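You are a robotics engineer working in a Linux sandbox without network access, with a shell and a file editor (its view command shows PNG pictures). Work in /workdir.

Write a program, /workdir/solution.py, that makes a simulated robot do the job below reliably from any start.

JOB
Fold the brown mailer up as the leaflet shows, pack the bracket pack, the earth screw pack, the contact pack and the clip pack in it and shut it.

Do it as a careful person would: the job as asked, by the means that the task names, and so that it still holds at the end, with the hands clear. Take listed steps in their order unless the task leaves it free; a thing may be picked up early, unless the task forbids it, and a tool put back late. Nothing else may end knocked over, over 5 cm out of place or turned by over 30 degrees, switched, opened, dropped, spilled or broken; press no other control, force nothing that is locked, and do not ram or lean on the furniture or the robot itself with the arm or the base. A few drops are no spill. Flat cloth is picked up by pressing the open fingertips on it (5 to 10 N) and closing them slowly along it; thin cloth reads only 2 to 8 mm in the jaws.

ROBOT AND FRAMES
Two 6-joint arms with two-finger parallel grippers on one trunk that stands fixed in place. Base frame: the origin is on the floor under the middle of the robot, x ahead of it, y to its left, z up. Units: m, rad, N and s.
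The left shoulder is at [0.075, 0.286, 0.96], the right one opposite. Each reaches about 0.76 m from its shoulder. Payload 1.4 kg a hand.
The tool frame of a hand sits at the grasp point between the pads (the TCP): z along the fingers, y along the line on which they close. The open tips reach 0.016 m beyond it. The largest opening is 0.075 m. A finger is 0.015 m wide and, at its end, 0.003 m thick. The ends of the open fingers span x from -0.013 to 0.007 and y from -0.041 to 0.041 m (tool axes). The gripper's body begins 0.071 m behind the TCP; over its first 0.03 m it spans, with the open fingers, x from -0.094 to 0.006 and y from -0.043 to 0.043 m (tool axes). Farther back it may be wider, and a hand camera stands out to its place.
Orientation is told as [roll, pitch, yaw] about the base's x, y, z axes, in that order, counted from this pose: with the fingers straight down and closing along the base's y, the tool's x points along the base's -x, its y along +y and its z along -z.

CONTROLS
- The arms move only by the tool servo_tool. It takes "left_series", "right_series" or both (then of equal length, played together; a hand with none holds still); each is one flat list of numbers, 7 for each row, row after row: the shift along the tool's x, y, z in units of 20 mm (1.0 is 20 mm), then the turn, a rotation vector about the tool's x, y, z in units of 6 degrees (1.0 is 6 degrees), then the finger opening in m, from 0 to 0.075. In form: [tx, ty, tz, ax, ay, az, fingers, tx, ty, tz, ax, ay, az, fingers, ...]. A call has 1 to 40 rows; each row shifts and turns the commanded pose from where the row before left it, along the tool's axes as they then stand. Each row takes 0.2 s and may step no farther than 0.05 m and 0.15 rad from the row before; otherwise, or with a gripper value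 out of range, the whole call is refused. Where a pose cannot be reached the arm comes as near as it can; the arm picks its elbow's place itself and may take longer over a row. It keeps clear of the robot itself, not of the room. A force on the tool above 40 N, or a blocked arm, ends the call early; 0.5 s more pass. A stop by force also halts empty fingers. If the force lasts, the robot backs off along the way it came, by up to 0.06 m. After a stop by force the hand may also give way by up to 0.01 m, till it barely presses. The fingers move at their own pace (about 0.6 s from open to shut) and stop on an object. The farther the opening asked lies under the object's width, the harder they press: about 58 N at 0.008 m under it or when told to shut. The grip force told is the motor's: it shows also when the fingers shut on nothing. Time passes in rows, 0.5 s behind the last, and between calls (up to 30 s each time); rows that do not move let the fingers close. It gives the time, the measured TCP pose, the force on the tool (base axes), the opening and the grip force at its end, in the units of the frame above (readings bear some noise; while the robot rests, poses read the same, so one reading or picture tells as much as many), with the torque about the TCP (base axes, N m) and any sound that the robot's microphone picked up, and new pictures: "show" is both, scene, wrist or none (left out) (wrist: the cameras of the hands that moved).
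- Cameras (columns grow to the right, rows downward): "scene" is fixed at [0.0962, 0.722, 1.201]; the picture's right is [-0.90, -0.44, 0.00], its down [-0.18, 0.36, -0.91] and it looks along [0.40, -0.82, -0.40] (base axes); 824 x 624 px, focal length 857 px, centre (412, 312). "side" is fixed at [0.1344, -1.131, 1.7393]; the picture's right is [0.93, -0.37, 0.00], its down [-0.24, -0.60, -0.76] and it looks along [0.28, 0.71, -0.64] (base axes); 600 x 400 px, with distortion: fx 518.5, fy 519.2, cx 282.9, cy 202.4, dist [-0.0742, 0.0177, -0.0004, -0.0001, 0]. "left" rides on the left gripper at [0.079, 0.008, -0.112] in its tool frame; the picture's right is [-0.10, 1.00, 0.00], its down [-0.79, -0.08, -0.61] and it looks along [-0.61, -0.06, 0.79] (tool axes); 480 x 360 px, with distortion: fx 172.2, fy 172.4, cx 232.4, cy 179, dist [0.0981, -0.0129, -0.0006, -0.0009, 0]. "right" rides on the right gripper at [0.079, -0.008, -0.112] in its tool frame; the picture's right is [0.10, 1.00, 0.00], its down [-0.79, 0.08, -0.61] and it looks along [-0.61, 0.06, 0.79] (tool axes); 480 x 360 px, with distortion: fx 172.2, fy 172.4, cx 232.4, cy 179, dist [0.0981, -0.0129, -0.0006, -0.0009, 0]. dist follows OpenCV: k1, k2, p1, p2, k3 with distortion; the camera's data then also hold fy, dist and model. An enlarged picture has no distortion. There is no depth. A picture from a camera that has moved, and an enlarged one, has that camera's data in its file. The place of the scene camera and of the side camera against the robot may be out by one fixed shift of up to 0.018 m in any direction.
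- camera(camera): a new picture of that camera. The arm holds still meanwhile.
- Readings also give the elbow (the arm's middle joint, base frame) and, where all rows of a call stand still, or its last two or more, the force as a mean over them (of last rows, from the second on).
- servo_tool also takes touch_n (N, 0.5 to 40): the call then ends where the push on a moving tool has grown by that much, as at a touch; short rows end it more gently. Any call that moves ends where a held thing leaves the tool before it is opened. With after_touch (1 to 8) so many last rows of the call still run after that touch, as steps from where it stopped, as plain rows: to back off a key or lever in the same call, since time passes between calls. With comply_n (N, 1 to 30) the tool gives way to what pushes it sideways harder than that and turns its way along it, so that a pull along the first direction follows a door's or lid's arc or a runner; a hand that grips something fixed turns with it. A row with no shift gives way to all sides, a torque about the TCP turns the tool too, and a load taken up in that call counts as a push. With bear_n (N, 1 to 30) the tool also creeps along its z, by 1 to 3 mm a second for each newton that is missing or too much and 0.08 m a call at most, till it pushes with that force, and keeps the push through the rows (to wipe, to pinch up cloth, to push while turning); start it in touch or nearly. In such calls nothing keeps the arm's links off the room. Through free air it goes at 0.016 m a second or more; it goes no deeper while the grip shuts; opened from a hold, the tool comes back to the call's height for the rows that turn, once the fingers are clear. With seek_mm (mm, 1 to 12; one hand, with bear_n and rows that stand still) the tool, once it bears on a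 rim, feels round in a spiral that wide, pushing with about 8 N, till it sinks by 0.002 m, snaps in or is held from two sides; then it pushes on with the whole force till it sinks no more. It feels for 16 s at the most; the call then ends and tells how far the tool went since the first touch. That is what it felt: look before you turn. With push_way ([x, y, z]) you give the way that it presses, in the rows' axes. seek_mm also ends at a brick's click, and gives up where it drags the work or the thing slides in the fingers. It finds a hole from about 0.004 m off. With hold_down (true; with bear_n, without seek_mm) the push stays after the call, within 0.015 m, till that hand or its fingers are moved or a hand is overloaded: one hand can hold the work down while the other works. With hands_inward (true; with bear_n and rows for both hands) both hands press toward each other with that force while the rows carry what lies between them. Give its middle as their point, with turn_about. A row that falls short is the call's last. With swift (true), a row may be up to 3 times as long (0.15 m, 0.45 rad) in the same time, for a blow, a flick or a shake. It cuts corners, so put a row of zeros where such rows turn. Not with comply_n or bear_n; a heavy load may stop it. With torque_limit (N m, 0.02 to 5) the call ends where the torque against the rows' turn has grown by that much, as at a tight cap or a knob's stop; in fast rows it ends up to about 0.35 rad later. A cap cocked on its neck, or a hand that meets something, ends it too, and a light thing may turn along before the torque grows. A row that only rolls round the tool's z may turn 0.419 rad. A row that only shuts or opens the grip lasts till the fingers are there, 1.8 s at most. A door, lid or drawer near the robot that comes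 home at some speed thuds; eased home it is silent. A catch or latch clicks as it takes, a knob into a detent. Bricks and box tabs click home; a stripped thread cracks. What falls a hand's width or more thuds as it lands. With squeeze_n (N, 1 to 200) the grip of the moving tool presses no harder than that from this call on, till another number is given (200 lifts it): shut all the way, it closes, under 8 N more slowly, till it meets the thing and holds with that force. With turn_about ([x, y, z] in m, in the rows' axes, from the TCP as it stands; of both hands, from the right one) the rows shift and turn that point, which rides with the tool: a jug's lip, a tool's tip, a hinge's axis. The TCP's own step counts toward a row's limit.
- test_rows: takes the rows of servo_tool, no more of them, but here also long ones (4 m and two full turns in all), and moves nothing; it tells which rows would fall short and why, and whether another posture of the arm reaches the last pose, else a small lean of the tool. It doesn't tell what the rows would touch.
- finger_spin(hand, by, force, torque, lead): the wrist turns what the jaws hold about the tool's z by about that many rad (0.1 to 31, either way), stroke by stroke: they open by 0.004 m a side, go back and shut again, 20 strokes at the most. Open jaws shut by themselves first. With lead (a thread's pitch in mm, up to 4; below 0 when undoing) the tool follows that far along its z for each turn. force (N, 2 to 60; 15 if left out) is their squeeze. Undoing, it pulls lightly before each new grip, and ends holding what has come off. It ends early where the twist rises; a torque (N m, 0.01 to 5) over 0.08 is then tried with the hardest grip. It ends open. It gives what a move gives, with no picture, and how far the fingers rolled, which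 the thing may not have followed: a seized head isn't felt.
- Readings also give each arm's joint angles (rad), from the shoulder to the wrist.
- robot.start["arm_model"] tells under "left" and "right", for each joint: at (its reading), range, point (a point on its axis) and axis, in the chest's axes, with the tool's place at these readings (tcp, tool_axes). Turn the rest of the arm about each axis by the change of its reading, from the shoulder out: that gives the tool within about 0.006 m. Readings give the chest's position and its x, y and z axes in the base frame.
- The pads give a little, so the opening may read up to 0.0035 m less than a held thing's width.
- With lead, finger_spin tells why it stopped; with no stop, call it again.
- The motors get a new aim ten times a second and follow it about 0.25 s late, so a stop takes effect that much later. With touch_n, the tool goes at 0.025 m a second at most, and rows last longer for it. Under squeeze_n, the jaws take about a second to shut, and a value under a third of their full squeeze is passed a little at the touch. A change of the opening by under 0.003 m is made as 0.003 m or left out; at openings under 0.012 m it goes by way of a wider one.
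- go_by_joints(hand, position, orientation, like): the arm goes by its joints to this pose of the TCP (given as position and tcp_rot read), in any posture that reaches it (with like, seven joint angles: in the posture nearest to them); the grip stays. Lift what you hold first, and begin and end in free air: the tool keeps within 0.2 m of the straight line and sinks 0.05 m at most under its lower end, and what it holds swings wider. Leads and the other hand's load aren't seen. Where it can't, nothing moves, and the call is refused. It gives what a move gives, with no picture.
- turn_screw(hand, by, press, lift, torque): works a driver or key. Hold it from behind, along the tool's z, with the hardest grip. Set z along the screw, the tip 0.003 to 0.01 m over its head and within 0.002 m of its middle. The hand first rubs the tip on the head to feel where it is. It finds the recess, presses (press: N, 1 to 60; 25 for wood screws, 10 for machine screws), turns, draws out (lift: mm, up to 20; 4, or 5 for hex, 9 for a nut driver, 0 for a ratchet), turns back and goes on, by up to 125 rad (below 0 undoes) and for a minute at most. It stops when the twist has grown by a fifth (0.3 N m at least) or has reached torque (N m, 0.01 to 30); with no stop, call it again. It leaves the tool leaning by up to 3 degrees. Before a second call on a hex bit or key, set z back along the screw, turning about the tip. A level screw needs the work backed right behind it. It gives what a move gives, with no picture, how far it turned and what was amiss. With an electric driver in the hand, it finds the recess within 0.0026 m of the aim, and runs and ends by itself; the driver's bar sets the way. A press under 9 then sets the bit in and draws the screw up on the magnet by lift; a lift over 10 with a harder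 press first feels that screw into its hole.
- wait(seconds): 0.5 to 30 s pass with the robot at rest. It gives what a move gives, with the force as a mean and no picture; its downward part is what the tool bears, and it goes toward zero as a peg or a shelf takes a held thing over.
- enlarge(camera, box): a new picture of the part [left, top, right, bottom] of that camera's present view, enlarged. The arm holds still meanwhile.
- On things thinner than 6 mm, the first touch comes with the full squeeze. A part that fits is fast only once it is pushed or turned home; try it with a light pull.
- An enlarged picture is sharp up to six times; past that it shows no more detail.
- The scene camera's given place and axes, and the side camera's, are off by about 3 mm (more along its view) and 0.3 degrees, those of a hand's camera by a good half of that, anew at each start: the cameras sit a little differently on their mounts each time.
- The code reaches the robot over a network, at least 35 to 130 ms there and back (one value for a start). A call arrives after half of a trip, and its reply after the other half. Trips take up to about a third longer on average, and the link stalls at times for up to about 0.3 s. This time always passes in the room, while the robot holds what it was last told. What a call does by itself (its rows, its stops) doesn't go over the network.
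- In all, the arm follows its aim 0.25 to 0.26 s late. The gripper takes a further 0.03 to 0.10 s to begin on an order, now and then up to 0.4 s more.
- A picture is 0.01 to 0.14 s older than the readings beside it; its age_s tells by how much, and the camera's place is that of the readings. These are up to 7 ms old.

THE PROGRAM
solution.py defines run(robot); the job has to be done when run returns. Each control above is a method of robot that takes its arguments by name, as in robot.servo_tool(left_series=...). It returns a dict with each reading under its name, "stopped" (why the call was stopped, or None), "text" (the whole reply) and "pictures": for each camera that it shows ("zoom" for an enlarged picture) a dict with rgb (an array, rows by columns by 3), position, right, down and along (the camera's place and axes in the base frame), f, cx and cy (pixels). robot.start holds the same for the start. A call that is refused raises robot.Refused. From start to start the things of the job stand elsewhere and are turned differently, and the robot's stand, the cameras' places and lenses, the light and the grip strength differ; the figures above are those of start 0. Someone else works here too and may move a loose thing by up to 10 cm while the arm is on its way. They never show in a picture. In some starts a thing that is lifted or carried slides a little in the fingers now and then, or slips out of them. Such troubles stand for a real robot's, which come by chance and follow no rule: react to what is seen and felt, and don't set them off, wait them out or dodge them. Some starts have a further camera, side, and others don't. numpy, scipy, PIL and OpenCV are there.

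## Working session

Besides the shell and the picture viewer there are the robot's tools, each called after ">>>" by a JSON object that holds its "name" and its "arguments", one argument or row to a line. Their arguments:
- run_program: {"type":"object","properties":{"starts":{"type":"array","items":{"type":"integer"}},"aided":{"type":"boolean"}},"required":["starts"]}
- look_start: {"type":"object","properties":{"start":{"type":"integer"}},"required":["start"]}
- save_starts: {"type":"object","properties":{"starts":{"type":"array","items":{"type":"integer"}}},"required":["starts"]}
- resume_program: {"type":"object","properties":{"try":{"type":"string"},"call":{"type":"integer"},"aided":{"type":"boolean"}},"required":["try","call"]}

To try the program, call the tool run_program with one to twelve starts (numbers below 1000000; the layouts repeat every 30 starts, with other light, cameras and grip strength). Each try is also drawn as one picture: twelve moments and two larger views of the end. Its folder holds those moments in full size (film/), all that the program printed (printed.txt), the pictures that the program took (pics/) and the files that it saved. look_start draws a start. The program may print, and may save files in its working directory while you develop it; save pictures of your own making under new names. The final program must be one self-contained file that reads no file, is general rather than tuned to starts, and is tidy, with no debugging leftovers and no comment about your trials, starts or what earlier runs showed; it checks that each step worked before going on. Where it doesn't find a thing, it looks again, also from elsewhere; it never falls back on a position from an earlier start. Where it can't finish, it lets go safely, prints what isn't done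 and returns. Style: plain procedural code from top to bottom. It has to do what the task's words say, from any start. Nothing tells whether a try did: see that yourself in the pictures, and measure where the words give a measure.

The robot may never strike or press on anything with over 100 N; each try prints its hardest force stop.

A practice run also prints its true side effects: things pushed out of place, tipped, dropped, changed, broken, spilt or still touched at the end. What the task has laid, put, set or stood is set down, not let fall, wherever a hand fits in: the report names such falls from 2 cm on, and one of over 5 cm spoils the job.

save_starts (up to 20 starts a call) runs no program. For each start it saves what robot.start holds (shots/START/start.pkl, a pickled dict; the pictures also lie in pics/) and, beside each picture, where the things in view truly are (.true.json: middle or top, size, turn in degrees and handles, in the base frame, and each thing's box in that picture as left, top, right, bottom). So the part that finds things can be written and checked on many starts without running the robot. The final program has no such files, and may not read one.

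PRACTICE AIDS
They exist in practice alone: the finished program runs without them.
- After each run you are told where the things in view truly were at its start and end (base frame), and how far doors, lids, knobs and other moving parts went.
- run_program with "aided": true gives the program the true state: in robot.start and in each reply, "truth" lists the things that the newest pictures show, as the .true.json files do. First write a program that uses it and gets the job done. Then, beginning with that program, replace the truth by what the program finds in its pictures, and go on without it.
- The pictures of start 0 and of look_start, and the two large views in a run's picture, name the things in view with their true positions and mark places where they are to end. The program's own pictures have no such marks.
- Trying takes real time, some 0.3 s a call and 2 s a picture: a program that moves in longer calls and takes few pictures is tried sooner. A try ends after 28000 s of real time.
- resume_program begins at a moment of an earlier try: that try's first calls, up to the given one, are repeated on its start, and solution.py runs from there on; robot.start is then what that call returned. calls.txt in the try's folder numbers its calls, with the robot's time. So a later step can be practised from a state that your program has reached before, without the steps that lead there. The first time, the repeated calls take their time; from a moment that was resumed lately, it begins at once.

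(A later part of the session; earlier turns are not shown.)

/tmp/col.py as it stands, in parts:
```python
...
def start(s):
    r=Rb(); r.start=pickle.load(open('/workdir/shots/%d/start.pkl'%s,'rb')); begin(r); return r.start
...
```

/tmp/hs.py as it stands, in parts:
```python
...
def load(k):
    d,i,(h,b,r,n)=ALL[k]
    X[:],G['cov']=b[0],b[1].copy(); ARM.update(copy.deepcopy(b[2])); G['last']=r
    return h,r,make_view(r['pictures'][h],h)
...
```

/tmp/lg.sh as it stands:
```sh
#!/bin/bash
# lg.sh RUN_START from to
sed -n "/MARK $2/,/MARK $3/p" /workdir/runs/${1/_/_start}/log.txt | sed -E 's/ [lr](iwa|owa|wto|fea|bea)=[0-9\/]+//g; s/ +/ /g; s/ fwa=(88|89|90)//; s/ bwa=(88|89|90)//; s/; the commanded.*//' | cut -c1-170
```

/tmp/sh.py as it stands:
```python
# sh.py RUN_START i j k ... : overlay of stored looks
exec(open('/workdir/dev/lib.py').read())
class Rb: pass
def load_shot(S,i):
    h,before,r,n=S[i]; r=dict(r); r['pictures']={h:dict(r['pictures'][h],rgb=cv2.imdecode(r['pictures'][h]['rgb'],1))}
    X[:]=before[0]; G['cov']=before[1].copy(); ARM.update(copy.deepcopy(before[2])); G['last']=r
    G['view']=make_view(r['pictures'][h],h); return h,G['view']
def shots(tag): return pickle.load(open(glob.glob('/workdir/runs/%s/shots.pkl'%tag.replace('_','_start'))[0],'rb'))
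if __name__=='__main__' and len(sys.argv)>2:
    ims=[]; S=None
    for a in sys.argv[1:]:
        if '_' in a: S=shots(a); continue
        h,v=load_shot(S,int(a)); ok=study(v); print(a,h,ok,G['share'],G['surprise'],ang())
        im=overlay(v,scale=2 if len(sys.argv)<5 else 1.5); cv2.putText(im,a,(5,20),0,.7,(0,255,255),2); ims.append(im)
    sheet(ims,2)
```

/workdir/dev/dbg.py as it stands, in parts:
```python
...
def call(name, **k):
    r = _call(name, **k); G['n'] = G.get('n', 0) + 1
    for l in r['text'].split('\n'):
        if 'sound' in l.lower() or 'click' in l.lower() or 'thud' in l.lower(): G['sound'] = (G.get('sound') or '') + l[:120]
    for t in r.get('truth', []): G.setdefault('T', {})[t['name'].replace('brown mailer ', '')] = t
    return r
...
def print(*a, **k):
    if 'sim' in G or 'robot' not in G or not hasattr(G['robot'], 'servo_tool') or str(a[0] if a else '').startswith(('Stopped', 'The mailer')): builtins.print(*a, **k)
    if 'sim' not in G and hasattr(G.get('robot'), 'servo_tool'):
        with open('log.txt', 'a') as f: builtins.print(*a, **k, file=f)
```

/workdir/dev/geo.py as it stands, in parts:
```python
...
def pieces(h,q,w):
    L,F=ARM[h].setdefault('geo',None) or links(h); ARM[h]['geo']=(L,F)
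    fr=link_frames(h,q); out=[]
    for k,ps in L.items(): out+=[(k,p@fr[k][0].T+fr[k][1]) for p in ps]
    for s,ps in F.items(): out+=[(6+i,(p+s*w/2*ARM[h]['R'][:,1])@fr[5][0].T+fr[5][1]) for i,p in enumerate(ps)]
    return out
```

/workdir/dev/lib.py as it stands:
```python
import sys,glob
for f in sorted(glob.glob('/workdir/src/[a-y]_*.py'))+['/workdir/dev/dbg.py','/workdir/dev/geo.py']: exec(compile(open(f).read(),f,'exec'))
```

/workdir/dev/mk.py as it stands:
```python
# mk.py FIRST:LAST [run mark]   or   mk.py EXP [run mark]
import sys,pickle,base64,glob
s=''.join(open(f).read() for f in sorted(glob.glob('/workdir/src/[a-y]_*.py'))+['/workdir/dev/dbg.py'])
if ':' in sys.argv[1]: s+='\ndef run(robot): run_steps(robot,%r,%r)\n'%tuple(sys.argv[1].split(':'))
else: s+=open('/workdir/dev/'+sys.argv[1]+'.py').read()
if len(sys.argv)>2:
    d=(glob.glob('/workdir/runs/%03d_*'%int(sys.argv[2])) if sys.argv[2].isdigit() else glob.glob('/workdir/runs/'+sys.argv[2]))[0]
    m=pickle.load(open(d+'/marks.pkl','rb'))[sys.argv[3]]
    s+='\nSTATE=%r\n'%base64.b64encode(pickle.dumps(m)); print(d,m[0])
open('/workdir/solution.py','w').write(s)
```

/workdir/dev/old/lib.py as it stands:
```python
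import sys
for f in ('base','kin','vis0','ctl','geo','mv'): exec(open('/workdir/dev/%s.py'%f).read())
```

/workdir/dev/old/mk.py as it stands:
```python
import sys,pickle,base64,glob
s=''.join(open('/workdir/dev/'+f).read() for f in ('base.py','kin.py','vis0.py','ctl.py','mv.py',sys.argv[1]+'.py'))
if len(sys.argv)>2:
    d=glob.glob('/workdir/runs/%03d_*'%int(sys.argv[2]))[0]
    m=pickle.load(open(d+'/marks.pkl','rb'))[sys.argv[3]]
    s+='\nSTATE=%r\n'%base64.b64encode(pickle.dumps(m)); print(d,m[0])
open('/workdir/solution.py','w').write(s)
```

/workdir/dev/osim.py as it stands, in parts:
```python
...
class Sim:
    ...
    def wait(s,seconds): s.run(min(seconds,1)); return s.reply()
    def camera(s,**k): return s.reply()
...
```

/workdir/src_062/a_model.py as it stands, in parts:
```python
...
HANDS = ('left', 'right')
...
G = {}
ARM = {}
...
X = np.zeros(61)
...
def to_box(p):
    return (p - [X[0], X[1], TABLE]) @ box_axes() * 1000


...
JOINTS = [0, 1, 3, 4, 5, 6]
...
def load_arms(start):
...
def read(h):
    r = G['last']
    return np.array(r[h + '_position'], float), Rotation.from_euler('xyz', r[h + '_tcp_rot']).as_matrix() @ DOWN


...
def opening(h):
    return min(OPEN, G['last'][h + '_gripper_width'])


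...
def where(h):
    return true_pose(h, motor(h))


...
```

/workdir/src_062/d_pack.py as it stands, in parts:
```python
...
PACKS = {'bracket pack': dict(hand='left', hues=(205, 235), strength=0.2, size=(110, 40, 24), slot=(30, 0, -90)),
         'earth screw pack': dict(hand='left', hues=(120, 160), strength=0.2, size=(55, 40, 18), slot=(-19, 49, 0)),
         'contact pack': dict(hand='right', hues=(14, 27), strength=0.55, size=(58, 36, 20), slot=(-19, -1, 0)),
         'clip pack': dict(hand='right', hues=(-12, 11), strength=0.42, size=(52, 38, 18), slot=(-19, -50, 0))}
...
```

View /tmp/l.png

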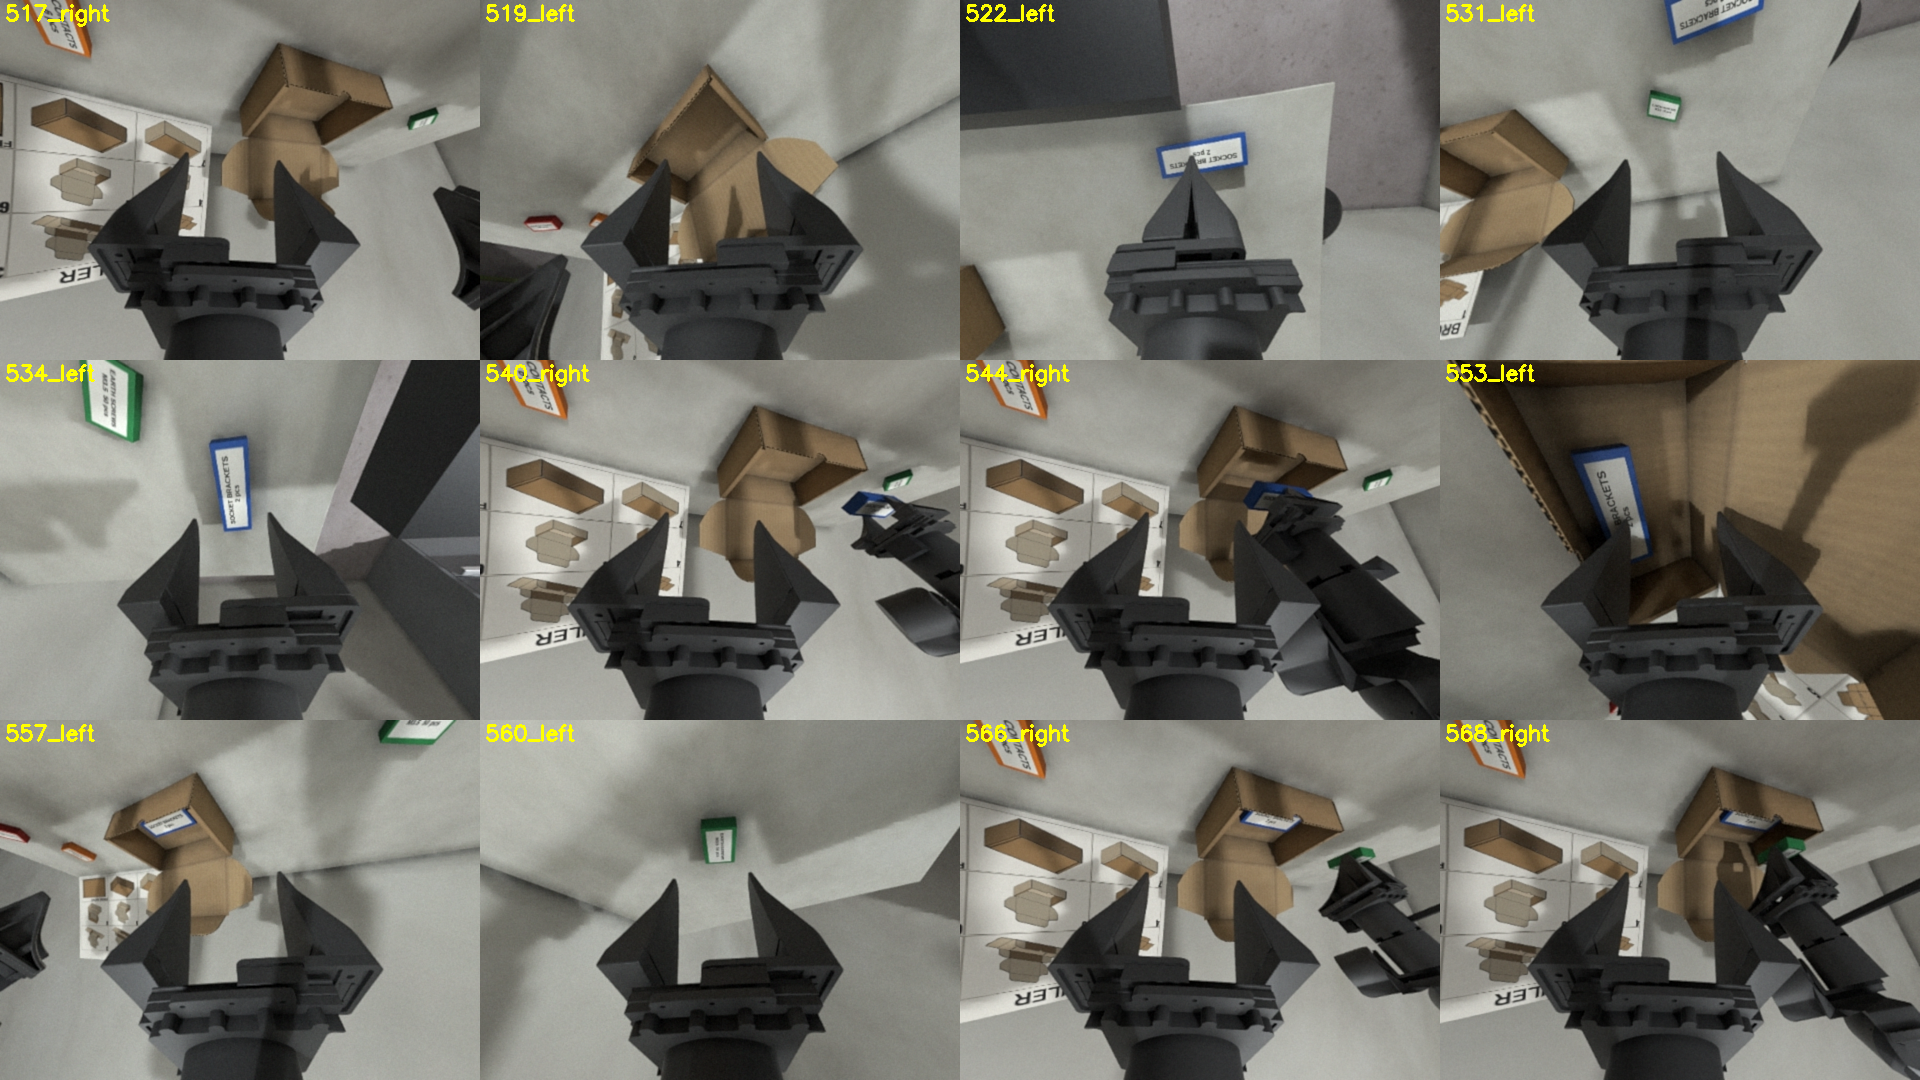

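```bash
cd /workdir; python - <<'E'
import cv2,numpy as np,glob,re
def grab(run,names):
    out=[]
    for n in names:
        im=cv2.imread(f'/workdir/runs/{run}/pics/{n}.png')[20:280,190:480]
        im=cv2.resize(np.clip(im.astype(float)*1.4,0,255).astype(np.uint8),None,fx=2.6,fy=2.6,interpolation=cv2.INTER_CUBIC); cv2.putText(im,run+' '+n,(5,20),0,.7,(0,255,255),2); out.append(im)
    return out
def find(run):
    fs=sorted(glob.glob(f'/workdir/runs/{run}/pics/*_right.png')); res=[]
    for f in fs[-30:]:
        hsv=cv2.cvtColor(cv2.imread(f),cv2.COLOR_BGR2HSV); m=(abs(hsv[...,0].astype(int)-110)<8)&(hsv[...,1]>130)
        if m[100:220,200:].sum()>150: res.append(f.split('/')[-1][:-4])
    return res
print(find('062_start123'))
a=grab('062_start135',['540_right','544_right'])+grab('062_start123',find('062_start123')[:2])
cv2.imwrite('/tmp/l.png',np.vstack([np.hstack(a[:2]),np.hstack(a[2:])]))
E
```

```text
['320_right', '325_right', '456_right', '490_right', '526_right', '538_right', '540_right', '556_right', '558_right', '569_right', '584_right', '586_right', '589_right', '591_right', '637_right', '657_right']
```

View /tmp/l.png

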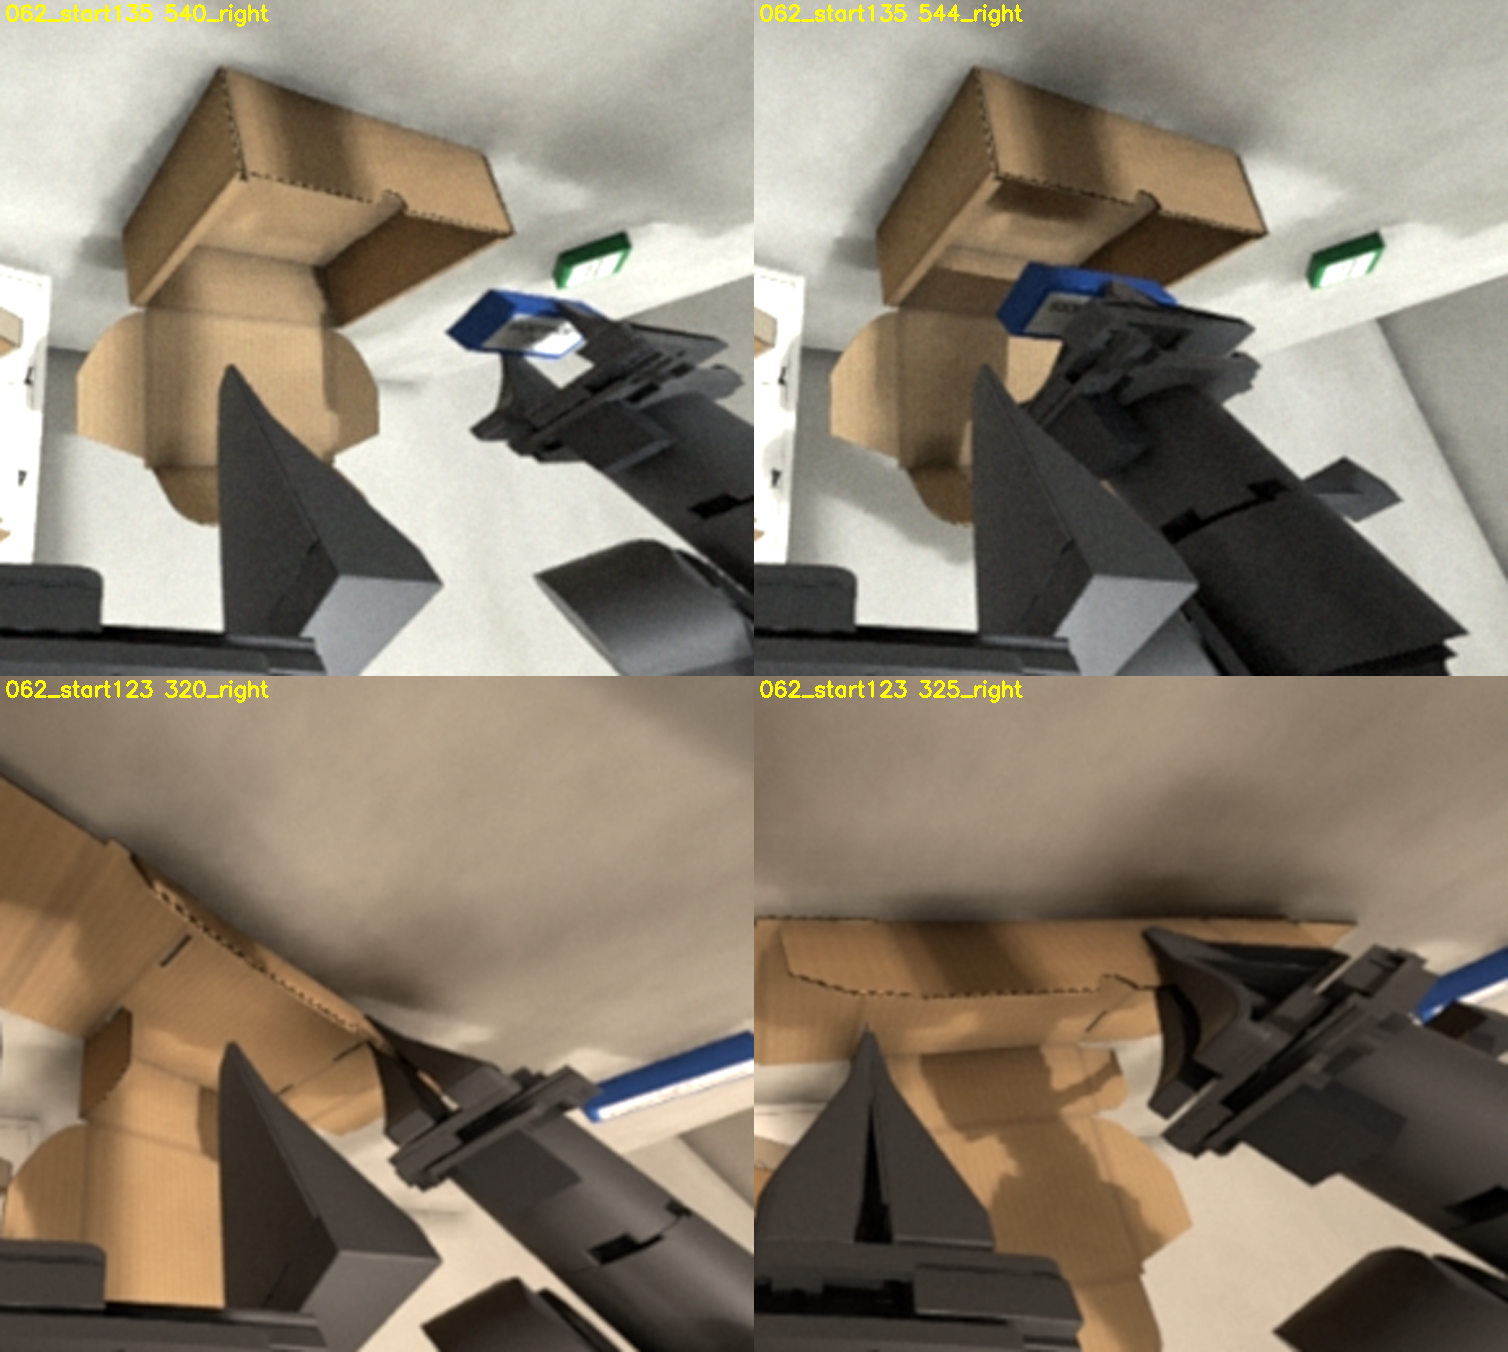

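```bash
cd /workdir; cat > /tmp/gd.py <<'E'
import sys; args=sys.argv[1:]; sys.argv=sys.argv[:1]
exec(open('/tmp/sh.py').read())
for a in args:
    S=shots(a); out=[]
    for i,(h,b,r,n) in enumerate(S):
        T={t['name']:t for t in r.get('truth',[])}
        for k,P in PACKS.items():
            if k in T and T[k]['centre'][2]>.785:
                X[:]=b[0]; ARM.update(copy.deepcopy(b[2])); G['last']=r; hh=P['hand']; p,R=where(hh)
                d=(np.array(T[k]['centre'])-p)@R*1000
                out.append('%s[%.0f %.0f %.0f]t%.0f w%.1f'%(k[:2],*d,T[k].get('tilt',0),1000*opening(hh)))
    print(a,' '.join(out))
E
python /tmp/gd.py 060_46 060_47 060_48 060_49 060_51 060_53 060_54 060_55 060_57 060_59 060_65
```

```text
060_46 br[0 -5 13]t25 w39.1 br[3 -4 14]t25 w39.1 ea[-0 2 13]t0 w39.4 ea[-0 4 15]t1 w39.4 co[-1 1 13]t2 w35.7 co[2 -1 16]t2 w35.7 cl[2 0 12]t1 w37.2 cl[3 -2 11]t1 w37.2
060_47 br[-6 10 19]t25 w38.9 br[-5 6 18]t25 w38.9 ea[-10 -6 15]t1 w39.3 ea[-7 -6 14]t1 w39.3 co[-4 -9 12]t1 w35.3 co[-7 -11 13]t0 w35.3 cl[-4 -9 11]t1 w37.6 cl[-6 -10 12]t1 w37.6
060_48 br[-8 1 18]t25 w39.2 br[-6 1 18]t25 w39.2 ea[-8 -1 15]t0 w39.5 ea[-9 -0 16]t1 w39.5 co[-4 -3 17]t1 w35.3 co[-3 -5 17]t1 w35.3 cl[-9 -4 13]t1 w37.1 cl[-8 -5 14]t0 w37.1
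060_49 br[-5 -5 13]t24 w38.9 br[-4 -6 14]t25 w38.9 ea[3 1 10]t1 w39.5 ea[4 3 12]t1 w39.5 co[2 1 13]t1 w35.3 co[2 -1 14]t0 w35.3 cl[5 1 10]t1 w37.0 cl[6 -0 13]t1 w37.0
060_51 br[-4 -3 14]t26 w39.2 br[-3 -4 15]t26 w39.2 ea[-4 1 12]t1 w39.4 ea[-3 3 13]t1 w39.4 co[-1 2 12]t2 w35.4 co[0 1 12]t1 w35.4 cl[-4 3 11]t1 w37.0 cl[-3 1 12]t0 w37.0
060_53 br[0 1 15]t25 w38.9 br[3 0 15]t25 w38.9 ea[-3 2 15]t1 w39.4 ea[-3 4 16]t1 w39.4 co[-5 -0 12]t2 w35.4 co[-3 -3 13]t2 w35.4 cl[-7 -1 15]t0 w37.0 cl[-5 -2 16]t0 w37.0
060_54 br[7 -4 13]t25 w39.1 br[10 -1 16]t25 w39.1 ea[-1 9 12]t1 w39.1 ea[-2 10 15]t1 w39.1 co[-9 8 15]t0 w35.3 co[-6 6 14]t0 w35.3 cl[-6 8 14]t0 w37.2 cl[-3 7 13]t1 w37.2
060_55 br[-2 -11 10]t24 w38.9 br[-0 -13 10]t25 w38.9 ea[9 1 10]t1 w39.3 ea[12 2 11]t1 w39.3 co[12 -2 8]t1 w35.3 co[12 -4 10]t1 w35.3 cl[9 -3 9]t0 w37.6 cl[9 -3 10]t1 w37.6
060_57 br[4 -11 19]t25 w38.9 br[6 -10 20]t25 w38.9 ea[7 4 9]t1 w39.3 ea[6 6 11]t1 w39.3 co[2 4 11]t1 w35.2 co[3 3 11]t1 w35.2 cl[2 4 10]t1 w37.0 cl[3 4 10]t0 w37.0
060_59 br[6 -9 12]t25 w39.0 br[9 -7 17]t25 w39.0 ea[6 7 10]t2 w39.3 ea[5 10 14]t2 w39.3 co[-6 8 13]t1 w35.2 co[-1 5 12]t0 w35.2 cl[-4 8 13]t1 w37.0 cl[-1 6 14]t0 w37.0
060_65 br[-1 -2 14]t25 w39.2 br[1 -2 14]t25 w39.2 ea[1 0 12]t1 w39.2 ea[0 2 13]t1 w39.2 co[3 1 13]t2 w35.2 co[4 -0 13]t1 w35.2 cl[0 1 14]t1 w37.2 cl[2 0 14]t1 w37.2
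```

```bash
cd /workdir; python - <<'E'
p='dev/dbg.py'; s=open(p).read()
a="""    for t in r.get('truth', []): G.setdefault('T'"""
b="""    up = [(t['name'][:3], t['centre'], t.get('tilt'), t['yaw']) for t in r.get('truth', []) if t['name'] in PACKS and t['centre'][2] > 0.757]
    if r.get('stopped') or (up and name != 'camera' and 'sim' not in G):
        hh = next((PACKS[t['name']]['hand'] for t in r.get('truth', []) if t['name'] in PACKS and t['centre'][2] > 0.757), None)
        print('   call', G['n'], 't=%.1f' % r['t'], str(r.get('stopped'))[:110], *[(n, to_box(np.array(c)).round(), tl, ((np.array(c) - where(hh)[0]) @ where(hh)[1] * 1000).round()) for n, c, tl, y in up],
              *(('w%.1f' % (1000 * opening(hh)), 'g', r[hh + '_grasp_force'], 'F', r[hh + '_contact_force']) if hh else ()))
    for t in r.get('truth', []): G.setdefault('T'"""
assert a in s
open(p,'w').write(s.replace(a,b))
E
python dev/mk.py :pack_all
```

```text
(no output)
```

>>> {"name": "run_program", "arguments": {
  "starts": [135],
  "aided": true
}}

```text
start 135: the program ran to its end; ended at 1089 s after 608 calls; force stops 0; side effects: none; picture: runs/063_start135/film.png
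truly, at the start (base frame, m): brown mailer middle [0.321, -0.011, 0.741], turned -97.0 degrees; bracket pack middle [0.215, 0.449, 0.752], turned -86.0 degrees; brown mailer inside top [0.325, -0.011, 0.743], turned -97.0 degrees; earth screw pack middle [0.39, 0.341, 0.749], turned 63.0 degrees; contact pack middle [0.346, -0.305, 0.75], turned -23.0 degrees; clip pack middle [0.22, -0.306, 0.749], turned 160.0 degrees; brown mailer right outer wall middle [0.304, -0.144, 0.741], turned to 0.0 degrees (shut 90.0, open 0.0); brown mailer right back ear middle [0.396, -0.149, 0.741], turned to 0.0 degrees (shut 90.0, open 0.0); brown mailer right wall top middle [0.299, -0.179, 0.741], turned to 0.0 degrees (shut 90.0, open 0.0); brown mailer back wall middle [0.413, -0.023, 0.741], turned to -0.0 degrees (shut 90.0, open 0.0); brown mailer right front ear middle [0.214, -0.125, 0.741], turned to -0.0 degrees (shut 90.0, open 0.0); brown mailer front wall middle [0.229, 0.001, 0.741], turned to 0.0 degrees (shut 90.0, open 0.0); brown mailer right inner wall middle [0.295, -0.213, 0.741], turned to 0.0 degrees (shut 90.0, open 0.0); brown mailer right lid wing middle [0.49, -0.149, 0.741], turned to 0.0 degrees (shut 90.0, open 0.0); brown mailer lid middle [0.504, -0.034, 0.741], turned to -0.0 degrees (shut 90.0, open 0.0); brown mailer left wall top middle [0.343, 0.158, 0.741], turned to 0.0 degrees (shut 90.0, open 0.0)
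truly, at the end (base frame, m): brown mailer middle [0.416, -0.003, 0.741], turned -87.0 degrees; bracket pack middle [0.455, -0.006, 0.755], turned 92.0 degrees; brown mailer inside top [0.42, -0.003, 0.743], turned -87.0 degrees; earth screw pack middle [0.404, 0.045, 0.752], turned 2.0 degrees; contact pack middle [0.402, -0.004, 0.753], turned 3.0 degrees; clip pack middle [0.408, -0.055, 0.752], turned 3.0 degrees; brown mailer left lid wing middle [0.487, 0.116, 0.864], turned to -0.8 degrees (shut 90.0, open 0.0); brown mailer left wall top middle [0.41, 0.097, 0.805], turned to 80.1 degrees (shut 90.0, open 0.0); leaflet middle [0.611, -0.363, 0.883], turned -94.0 degrees; brown mailer left front ear middle [0.376, 0.095, 0.772], turned to 89.5 degrees (shut 90.0, open 0.0); brown mailer right wall top middle [0.422, -0.103, 0.805], turned to 81.7 degrees (shut 90.0, open 0.0); brown mailer left outer wall middle [0.41, 0.1, 0.773], turned to 89.6 degrees (shut 90.0, open 0.0); brown mailer right lid wing middle [0.5, -0.114, 0.864], turned to -1.2 degrees (shut 90.0, open 0.0); brown mailer left inner wall middle [0.411, 0.093, 0.775], turned to 99.2 degrees (shut 90.0, open 0.0); brown mailer right front ear middle [0.388, -0.105, 0.772], turned to 89.5 degrees (shut 90.0, open 0.0); brown mailer right outer wall middle [0.422, -0.107, 0.773], turned to 89.6 degrees (shut 90.0, open 0.0)
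truly, parts that move: brown mailer right outer wall turns from 90 (shut) to 0 (open) degrees: 0 at the start, -0.1 to 90.5 on the way, 89.6 at the end; brown mailer right back ear turns from 90 (shut) to 0 (open) degrees: 0 at the start, -15.2 to 149.5 on the way, 89.5 at the end; brown mailer right wall top turns from 90 (shut) to 0 (open) degrees: 0 at the start, -0.4 to 99.2 on the way, 81.7 at the end; brown mailer back wall turns from 90 (shut) to 0 (open) degrees: -0 at the start, -0 to 150.3 on the way, 89.2 at the end; brown mailer right front ear turns from 90 (shut) to 0 (open) degrees: -0 at the start, -5.7 to 146.1 on the way, 89.5 at the end; brown mailer front wall turns from 90 (shut) to 0 (open) degrees: 0 at the start, 0 to 137.5 on the way, 89.4 at the end; brown mailer right inner wall turns from 90 (shut) to 0 (open) degrees: 0 at the start, 0 to 112.2 on the way, 97.6 at the end; brown mailer right lid wing turns from 90 (shut) to 0 (open) degrees: 0 at the start, -5.2 to 1.3 on the way, -1.2 at the end
The mailer is folded, packed and shut.
```

```bash
cd /workdir; bash /tmp/lg.sh 063_135 fold_tuck pack_all | sed -E 's/ (bwa|fwa|li|tfl|[lr]lwi)=[-0-9\/]+//g' | head -75
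```

```text
MARK fold_tuck 484 t=874 | 415 -5 0 a4 t0
 look#67 r OK 0.81 1 moved [4.9 0.2 0.7] err [-3. 7. 1.]
 look#68 l OK 0.83 2 moved [-1.5 -0.9 -0.3] err [-1. 8. 1.]
 look#69 l OK 0.63 6 moved [ 2.3 -0.1 0.4] err [-2. 9. 1.]
 pack bracket pack 1.01 [ 0.2 0.454 94.945] err [-15. 5.] 1
nudged l [-103.9 442.1 90.2] e [ 0 -1 -4] w0.0 | 415 -5 0 a4 t0 
 look#70 l OK 0.81 7 moved [ 0.6 -0.7 -0.3] err [-3. 9. 1.]
 pack bracket pack 0.68 [ 0.269 0.435 93.456] err [-11. 6.] 0
 look#71 l FAILED 0.00 0 moved [-0.6 0.3 -0.1] err [-3. 9. 1.]
 pack bracket pack 1.01 [ 0.269 0.435 94.164] err [-11. 6.] 1
bracket pack (0, 0, 0) 1.01 [ 0.0001 -0.0006 0.7084] l [-104.3 442.2 100.4] e [-1 1 -1] w60.0 | 415 -5 0 a4 t0 
 call 504 t=914.1 None ('bra', array([-91., 437., 44.]), 0, array([ 2., -12., 14.])) w39.0 g 11.4 F [1.3, -0.3, -3.2]
lifted l [-102.8 440.9 43.1] e [ 0 0 -1] w39.0 | 415 -5 0 a4 t0 
 call 505 t=921.1 None ('bra', array([-10., 185., 91.]), 26, array([-14., 3., 19.])) w39.0 g 10.3 F [1.1, 1.0, -3.8]
 look#72 r OK 0.78 4 moved [0. 1. 0.5] err [-3. 8. 1.]
 call 507 t=923.9 None ('bra', array([-1., -3., 97.]), 26, array([-12., -1., 19.])) w39.0 g 10.8 F [-2.8, 6.6, -1.0]
 call 508 t=924.7 None ('bra', array([-1., -2., 97.]), 26, array([-12., -0., 18.])) w39.0 g 10.7 F [-3.2, 6.2, -1.0]
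 call 509 t=925.4 None ('bra', array([-1., -2., 97.]), 26, array([-12., -0., 19.])) w39.0 g 11.3 F [-3.4, 6.1, -0.4]
 look#73 r OK 0.75 2 moved [0.1 0.3 0. ] err [-3. 7. 1.]
 call 511 t=926.6 None ('bra', array([-1., -3., 96.]), 26, array([-12., 2., 19.])) w39.0 g 11.2 F [-2.7, 6.2, -0.6]
 call 512 t=928.6 None ('bra', array([21., -8., 47.]), 26, array([-14., -0., 18.])) w39.0 g 11.0 F [-3.8, 4.6, 0.8]
 call 513 t=929.6 None ('bra', array([ 23., -10., 48.]), 26, array([-13., -0., 17.])) w39.0 g 11.2 F [1.0, -1.8, -1.2]
 call 514 t=930.5 None ('bra', array([ 23., -10., 48.]), 26, array([-13., -0., 17.])) w39.0 g 11.2 F [1.1, -2.3, -0.6]
 call 515 t=931.5 None ('bra', array([ 23., -11., 47.]), 26, array([-14., 0., 18.])) w39.0 g 11.3 F [2.7, -3.8, 0.0]
 call 516 t=932.5 None ('bra', array([ 22., -11., 47.]), 26, array([-13., -1., 18.])) w39.0 g 10.9 F [1.9, -3.8, -0.2]
 call 517 t=934.5 None ('bra', array([ 35., -12., 22.]), 26, array([-13., 0., 18.])) w39.0 g 11.2 F [-4.3, 2.5, 4.3]
down l [33.1 -1.3 24.8] e [ 0 -2 3] w39.0 | 415 -5 0 a4 t0 STOP TIGHT l3:0.54
 look#74 l OK 0.81 1 moved [-1.7 0.7 0. ] err [-1. 7. 1.]
 packed bracket pack True (array([ 36., -12., 15.]), 'yaw 89', 0)
 packed bracket pack True (array([ 36., -12., 15.]), 'yaw 89', 0)
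 resync l True [ 6. 4. -4.]
 look#75 l FAILED 0.00 0 moved [ 0. -0. 0.] err [-1. 7. 1.]
 pack earth screw pack 1.01 [ 0.384 0.349 63.539] err [-6. 8.] 1
earth screw pack (0, -22, 0) 1.01 [-0.0022 0.0026 -0.9316] l [-11.7 326.2 93.3] e [0 3 1] w60.0 | 415 -5 0 a4 t0 STOP 
 call 532 t=958.2 None ('ear', array([ 2., 338., 36.]), 1, array([ 2., -10., 11.])) w39.4 g 12.8 F [-0.7, -0.5, -3.7]
lifted l [ -3.7 347.7 33.8] e [-3 0 -5] w39.4 | 415 -5 0 a4 t0 
 call 533 t=961.0 stopped in row 10 (left hand): the held thing left the tool
 resync l True [-1. 0. 0.]
 look#76 l OK 0.83 1 moved [ 1.1 0.6 -0. ] err [-2. 6. 1.]
 packed earth screw pack False (array([-12., 269., 9.]), 'yaw 20', 0)
 call 541 t=972.7 None ('bra', array([ 39., -12., 19.]), 9, array([-46., 1., 146.])) w75.0 g 0.1 F [-6.6, 3.6, -0.8]
 look#77 l FAILED 0.57 1 moved [-0. -0. 0.] err [-3. 6. 1.]
 look#78 l OK 0.84 1 moved [ 1. -3.7 -0.3] err [-3. 10. 1.]
 packed earth screw pack False (array([-11., 265., 9.]), 'yaw 20', 0)
 look#79 l OK 0.76 1 moved [-0.7 -0.6 0.2] err [-3. 10. 1.]
 pack earth screw pack 1.01 [ 0.372 0.274 26.294] err [-5. 6.] 1
 look#80 l FAILED 0.53 6 moved [ 0.2 0.2 -0. ] err [-3. 10. 1.]
 pack earth screw pack 1.01 [ 0.371 0.275 26.452] err [-6. 7.] 1
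earth screw pack (0, -22, 0) 1.01 [-0.0007 0.0005 0.1583] l [-43.7 262.4 90.4] e [-3 0 -1] w60.2 | 415 -5 0 a4 t0 STOP stopped in row 10 (left hand): the held thing left 
 call 554 t=995.6 None ('ear', array([-11., 266., 40.]), 0, array([-7., -9., 12.])) w39.4 g 12.7 F [-0.9, 0.4, -4.3]
lifted l [-17.6 273.1 35.8] e [ 0 1 -3] w39.4 | 415 -5 0 a4 t0 
 call 555 t=998.2 None ('ear', array([-15., 191., 84.]), 1, array([-7., -7., 13.])) w39.4 g 13.0 F [0.6, 1.2, -3.9]
 look#81 r OK 0.75 16 moved [-0.3 2.2 0.3] err [-2. 8. 1.]
 call 557 t=1001.0 None ('ear', array([-17., 44., 89.]), 0, array([-5., -5., 12.])) w39.4 g 12.6 F [-3.0, 4.9, -0.8]
 look#82 r OK 0.77 8 moved [-0. 0.5 0.2] err [-2. 7. 1.]
 call 559 t=1003.4 None ('ear', array([-19., 43., 42.]), 1, array([-5., -6., 12.])) w39.4 g 12.9 F [0.0, 1.0, 1.8]
down l [-6.5 48.4 13.6] e [ 4 -1 6] w39.4 | 417 -4 0 a3 t0 
 look#83 l OK 0.85 0 moved [-2.8 -0.7 0. ] err [-1. 6. 1.]
 packed earth screw pack True (array([-8., 43., 12.]), 'yaw -2', 0)
 packed earth screw pack True (array([-8., 43., 12.]), 'yaw -2', 0)
 look#84 l OK 0.83 1 moved [ 1.4 -2.2 -0. ] err [-3. 8. 1.]
 resync r True [-4. -3. -2.]
 look#85 r OK 0.85 1 moved [ 0.2 -0.1 -0.5] err [-2. 7. 1.]
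 look#86 r OK 0.74 4 moved [-0.7 1.1 0.5] err [-2. 6. 1.]
 pack contact pack 1.01 [ 0.421 -0.337 -0.59 ] err [1. 8.] -1
contact pack (0, -22, 0) 1.01 [ 0.0009 0.0026 -0.5898] r [-45.3 340.4 93.6] e [-1 0 -1] w56.0 | 416 -3 0 a3 t0 
 call 577 t=1033.4 None ('con', array([ -24., -343., 40.]), 1, array([ 1., -4., 13.])) w35.2 g 12.9 F [-0.7, -0.4, -4.1]
lifted r [-19.4 340.1 39.3] e [-2 0 -2] w35.2 | 416 -3 0 a3 t0 
 call 578 t=1036.0 None ('con', array([ -22., -201., 83.]), 2, array([ 0., -6., 14.])) w35.2 g 12.6 F [0.9, -1.7, -3.9]
 look#87 l OK 0.79 2 moved [ 0.2 -1.1 0.5] err [-2. 6. 1.]
 call 580 t=1039.2 None ('con', array([-18., -9., 86.]), 1, array([-1., -8., 17.])) w35.2 g 13.2 F [-4.8, -5.4, -0.6]
 look#88 l OK 0.78 1 moved [0.1 0. 0.1] err [-2. 7. 1.]
 call 582 t=1041.5 None ('con', array([-19., -9., 39.]), 1, array([-3., -6., 17.])) w35.2 g 12.0 F [0.9, 0.1, 1.3]
 call 583 t=1042.5 None ('con', array([-19., -9., 38.]), 1, array([-3., -7., 17.])) w35.2 g 12.8 F [-3.6, -4.4, 0.3]
down r [-13.7 -0.2 14.2] e [-3 2 4] w35.4 | 416 -3 0 a3 t0 
```

```bash
cd /workdir; cp solution.py /tmp/sol_dev.py; cat > solution.py <<'E'
def run(robot):
    r = robot.start
    print([l[:200] for l in r['text'].split('\n') if not l.startswith(('right', 'chest', 'truth', 'left_joint', 'left_elbow'))])
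    for i in range(2):
        print([(t['name'], t['centre'], t.get('tilt')) for t in r.get('truth', []) if 'bracket' in t['name']], r['left_gripper_width'])
        robot.camera(camera='right')
        r = robot.wait(seconds=0.5)
E
```

```text
(no output)
```

>>> {"name": "resume_program", "arguments": {
  "try": "062_start135",
  "call": 492,
  "aided": true
}}

```text
start 135: the program ran to its end; ended at 888 s after 4 calls; force stops 0; side effects: so brackets is still touched; picture: runs/064_start135/film.png
truly, at the start (base frame, m): brown mailer middle [0.321, -0.011, 0.741], turned -97.0 degrees; bracket pack middle [0.215, 0.449, 0.752], turned -86.0 degrees; brown mailer inside top [0.325, -0.011, 0.743], turned -97.0 degrees; earth screw pack middle [0.39, 0.341, 0.749], turned 63.0 degrees; contact pack middle [0.346, -0.305, 0.75], turned -23.0 degrees; clip pack middle [0.22, -0.306, 0.749], turned 160.0 degrees; brown mailer right outer wall middle [0.304, -0.144, 0.741], turned to 0.0 degrees (shut 90.0, open 0.0); brown mailer right back ear middle [0.396, -0.149, 0.741], turned to 0.0 degrees (shut 90.0, open 0.0); brown mailer right wall top middle [0.299, -0.179, 0.741], turned to 0.0 degrees (shut 90.0, open 0.0); brown mailer back wall middle [0.413, -0.023, 0.741], turned to -0.0 degrees (shut 90.0, open 0.0); brown mailer right front ear middle [0.214, -0.125, 0.741], turned to -0.0 degrees (shut 90.0, open 0.0); brown mailer front wall middle [0.229, 0.001, 0.741], turned to 0.0 degrees (shut 90.0, open 0.0); brown mailer right inner wall middle [0.295, -0.213, 0.741], turned to 0.0 degrees (shut 90.0, open 0.0); brown mailer right lid wing middle [0.49, -0.149, 0.741], turned to 0.0 degrees (shut 90.0, open 0.0);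 brown mailer lid middle [0.504, -0.034, 0.741], turned to -0.0 degrees (shut 90.0, open 0.0); brown mailer left wall top middle [0.343, 0.158, 0.741], turned to 0.0 degrees (shut 90.0, open 0.0)
truly, at the end (base frame, m): brown mailer middle [0.414, -0.013, 0.741], turned -87.0 degrees; bracket pack middle [0.407, -0.007, 0.833], turned 92.0 degrees; brown mailer inside top [0.418, -0.013, 0.743], turned -87.0 degrees; earth screw pack middle [0.39, 0.341, 0.749], turned 63.0 degrees; contact pack middle [0.419, -0.349, 0.75], turned 0.0 degrees; clip pack middle [0.32, -0.425, 0.749], turned 43.0 degrees; brown mailer front wall middle [0.352, -0.016, 0.773], turned to 89.3 degrees (shut 90.0, open 0.0); brown mailer lid middle [0.492, -0.008, 0.862], turned to -14.0 degrees (shut 90.0, open 0.0); brown mailer left wall top middle [0.409, 0.087, 0.805], turned to 80.5 degrees (shut 90.0, open 0.0); brown mailer back wall middle [0.476, -0.009, 0.773], turned to 89.0 degrees (shut 90.0, open 0.0); brown mailer left inner wall middle [0.409, 0.083, 0.775], turned to 98.7 degrees (shut 90.0, open 0.0); brown mailer left front ear middle [0.374, 0.085, 0.772], turned to 89.5 degrees (shut 90.0, open 0.0); brown mailer left outer wall middle [0.408, 0.09, 0.773], turned to 89.6 degrees (shut 90.0, open 0.0); brown mailer right wall top middle [0.42, -0.113, 0.805], turned to 86.5 degrees (shut 90.0, open 0.0); brown mailer left back ear middle [0.443, 0.089, 0.772], turned to 89.5 degrees (shut 90.0, open 0.0); brown mailer right inner wall middle [0.42, -0.109, 0.774], turned to 92.8 degrees (shut 90.0, open 0.0)
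truly, parts that move: brown mailer right outer wall turns from 90 (shut) to 0 (open) degrees: 0 at the start, 0 to 90.5 on the way, 89.6 at the end; brown mailer right back ear turns from 90 (shut) to 0 (open) degrees: 0 at the start, -15.2 to 148.7 on the way, 89.5 at the end; brown mailer right wall top turns from 90 (shut) to 0 (open) degrees: 0 at the start, -0.4 to 99.1 on the way, 86.5 at the end; brown mailer back wall turns from 90 (shut) to 0 (open) degrees: -0 at the start, -0 to 150.3 on the way, 89 at the end; brown mailer right front ear turns from 90 (shut) to 0 (open) degrees: -0 at the start, -6.6 to 150.3 on the way, 89.5 at the end; brown mailer front wall turns from 90 (shut) to 0 (open) degrees: 0 at the start, 0 to 138 on the way, 89.3 at the end; brown mailer right inner wall turns from 90 (shut) to 0 (open) degrees: 0 at the start, 0 to 114.2 on the way, 92.8 at the end; brown mailer right lid wing turns from 90 (shut) to 0 (open) degrees: 0 at the start, -3.1 to 1.4 on the way, -1.3 at the end
['t: 885.4', 'left_position: [0.3927, -0.0114, 0.8532]', 'left_tcp_rot: [0.469, -0.059, -1.465]', 'left_contact_force: [-2.9, 5.8, -0.8]', 'left_wrist_torque: [-0.1, 0.02, -0.08]', 'left_gripper_width: 0.039', 'left_grasp_force: 9.5', 'left hand out of reach, approached as far as the arm can: row 1 (row 1: the arm would meet the other arm; short by 0.021 m and 0.017 rad)', "left joints allow a turn about the tool's z of: [1.396, -2.618]"]
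[('bracket pack', [0.407, -0.007, 0.833], 26)] 0.039
[('bracket pack', [0.407, -0.007, 0.833], 26)] 0.039
```

```bash
cd /workdir; grep -hE 'STOP( +TIGHT| *$| +SOUND)' runs/058_*/log.txt runs/060_*/log.txt runs/063_*/log.txt | awk '{print $1, $2}' | sed -E 's/^[0-9]+ /N /' | sort | uniq -c | sort -rn | head -30; cat dev/geo.py | head -50; cat /tmp/clr.py | head -20
```

```text
      1 grip r
      1 earth screw
      1 down l
# offline convex model of the arms (dev only)
import numpy as np, itertools
def boxp(x,y,z): return np.array(list(itertools.product(x,y,z)),float)
def cyl(a,b,r,n=10):
    a,b=np.array(a,float),np.array(b,float); d=(b-a)/np.linalg.norm(b-a); u=np.cross(d,[.3,.5,.8]); u/=np.linalg.norm(u); v=np.cross(d,u)
    c=[r*(np.cos(t)*u+np.sin(t)*v) for t in np.arange(n)*2*np.pi/n]
    return np.vstack([a+c,b+c])
# finger (+y side), tool frame mm, inner face at y=0
GFINGER=[np.vstack([boxp((-5,4),(0,3),(15,)),boxp((-8,4),(0,3.5),(12,)),boxp((-18,5),(0,6),(0,))]),
        np.vstack([boxp((-18,5),(0,6),(0,)),boxp((-57,6),(2,17),(-47,))]),
        np.vstack([boxp((-57,6),(2,17),(-47,)),boxp((-94,6),(3,28),(-63,-70))])]
def hand_parts(g):
    c=np.array([86,8*g,-123]); Rc=np.array([[-.1*g,1,0],[-.79,-.08*g,-.61],[-.61,-.06*g,.79]])
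    return [boxp((-94,6),(-46,46),(-71,-91)), cyl((-44,0,-91),(-44,0,-137),29), boxp((-90,-70),(-14,14),(-91,-111)),
            boxp((-20,80),(8*g-4,8*g+4),(-127,-119)), boxp((-12,12),(-12,12),(-12,12))@Rc+c]
def link_frames(h,q):
    """transform of each link from the arm_model pose"""
    a=ARM[h]; R=np.eye(3); t=np.zeros(3); out=[]
    for w,c,d in zip(a['axis'],a['point'],q-a['at']):
        Q=expr(w*d); t=t+R@(c-Q@c); R=R@Q; out.append((R,t))
    return out
def links(h):
    """convex pieces per link in world at the arm_model pose"""
    a=ARM[h]; P=a['point']; A=a['axis']; g=1 if h=='left' else -1
    T=lambda v: v/1000@a['R'].T+a['tcp']
    z=a['R'][:,2]; o=T(np.array([-44,0,0.])); n=A[4]
    j5=o+z*((P[4]-o)@z); n=n*np.sign((P[4]-j5)@n)
    mid=lambda p: p-A[1]*((p-P[0])@A[1])
    e,w=mid(P[2]),mid(P[3]); s=mid(P[1])
    L={1:[cyl(s,e,.036)],2:[cyl(e,w,.036),cyl(e-A[1]*.04,e+A[1]*.04,.04)],
       3:[cyl(w-A[1]*.035,w+A[1]*.035,.032),cyl(w,j5+(w-j5)*.55,.033),cyl(j5+n*.030-z*.005,j5+n*.090-z*.005,.034)],
       4:[cyl(T(np.array([-44,0,-137.])),T(np.array([-44,0,-198.])),.03)],5:[T(p) for p in hand_parts(g)]}
    return L,{s_:[T(p*[1,s_,1]) for p in GFINGER] for s_ in (1,-1)}
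def pieces(h,q,w):
    L,F=ARM[h].setdefault('geo',None) or links(h); ARM[h]['geo']=(L,F)
    fr=link_frames(h,q); out=[]
    for k,ps in L.items(): out+=[(k,p@fr[k][0].T+fr[k][1]) for p in ps]
    for s,ps in F.items(): out+=[(6+i,(p+s*w/2*ARM[h]['R'][:,1])@fr[5][0].T+fr[5][1]) for i,p in enumerate(ps)]
    return out
exec(open('/tmp/mock.py').read())
from scipy.spatial import ConvexHull
def cloud(names):
    F=frames(X); out={}
    for n in names:
        k=list(PANELS).index(n); R,t=F[n]
        g=np.array([(x,y,0) for x in np.arange(-124,305,3.) for y in np.arange(-236,237,3.)])/1000
        N,o=BOUNDS[k]; g=np.vstack([g[(g@N.T<o).all(1)],EDGE_POINT[EDGE_PANEL==k]]); out[n]=g@R.T+t
    return out
def hand_eqs(h,w):
    parts=hand_parts(SIDE[h])+[cyl((-44,0,-137),(-44,0,-198),30)]+[p*[1,s,1]+[0,s*w*500,0] for p in GFINGER[1:] for s in (1,-1)]
    return parts,[ConvexHull(p).equations for p in parts]
_E={}
def clear(h,wp,C):
    p,R,w,_=wp
    if (h,round(w,3)) not in _E: _E[h,round(w,3)]=hand_eqs(h,w)
    parts,E=_E[h,round(w,3)]; out={}
    for n,P in C.items():
        L=(P-p)@R*1000; d=[(L@e[:,:3].T+e[:,3]).max(1).min()-1.5 for e in E]; out[n]=(min(d),int(np.argmin(d)))
    out['table']=(min(((q/1000@R.T+p)[:,2].min()-TABLE)*1000 for q in parts),0)
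```

```bash
cd /workdir; cat > /tmp/aa.py <<'E'
import sys; args=sys.argv[1:]; sys.argv=sys.argv[:1]
exec(open('/tmp/sh.py').read())
exec(open('/tmp/arms.py').read())
load_arms(pickle.load(open('/workdir/shots/20/start.pkl','rb')))
for a in args:
    S=shots(a); out=[]
    for i,(h,b,r,n) in enumerate(S):
        ARM.update(copy.deepcopy(b[2])); G['last']=r
        d=gap(*[np.array(r[h+'_joint angles'])[JOINTS] for h in HANDS])
        if d[0]<75: out.append('#%d:%.0f%s'%(i,d[0],d[1]))
    print(a,' '.join(out))
E
cat > /tmp/arms.py <<'E'
def dense(p):
    n=len(p)//2; return np.vstack([p[:n]+(p[n:2*n]-p[:n])*s for s in np.linspace(0,1,7)])
def gap(ql,qr):
    A=[(k,dense(p)) for k,p in pieces('left',ql,.04) if 1<k<6]; B=[(k,dense(p)) for k,p in pieces('right',qr,.04) if 1<k<6]
    return min((1000*cdist(p,q).min(),(k,m)) for k,p in A for m,q in B if (k,m)!=(5,5))
E
python /tmp/aa.py 063_135 060_46 060_47 060_48 060_49 060_51 060_53 060_55 060_59; grep -B3 -A1 -E '^grip r.*STOP( +TIGHT| *$)' runs/058_*/log.txt runs/060_*/log.txt | cut -c1-200
```

```text
063_135 #73:33(3, 5)
060_46 #60:70(3, 5)
060_47 
060_48 #60:63(3, 5)
060_49 #62:37(3, 5)
060_51 #64:71(3, 5)
060_53 #61:61(3, 5)
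060_55 #59:68(3, 5)
060_59 #62:50(3, 5)
runs/060_start59/log.txt-done r [ 36.8 152.2 131.1] e [ 0  0 -6] w74.5 fwa=89 lbea=90 lfea=90 liwa=100 lowa=90 lwto=80 rbea=90 rlwi=93 rwto=84 | 394 37 1 a-14 t0  TIGHT r3:0.57
runs/060_start59/log.txt- look#80 r OK 0.78 2 moved [ 0.6 -3.1 -0.6] err [ 7. -6. -0.] li=-13/-13 tfl=50/? lwto=88/80 rlwi=80/93
runs/060_start59/log.txt- look#81 r OK 0.71 1 moved [0.5 0.5 0.2] err [ 6. -8. -0.] 
runs/060_start59/log.txt:grip r [-17.7 100.4  39.1] e [ 0  0 -1] w8.8 bwa=90 fwa=90 liwa=99 li=-13 rbea=90 rfea=90 riwa=96 rlwi=93 rowa=90 rwto=85 | 418 -25 0 a3 t0  STOP  TIGHT l3:0.57
runs/060_start59/log.txt- resync l True [ 6.  1. -4.]
```

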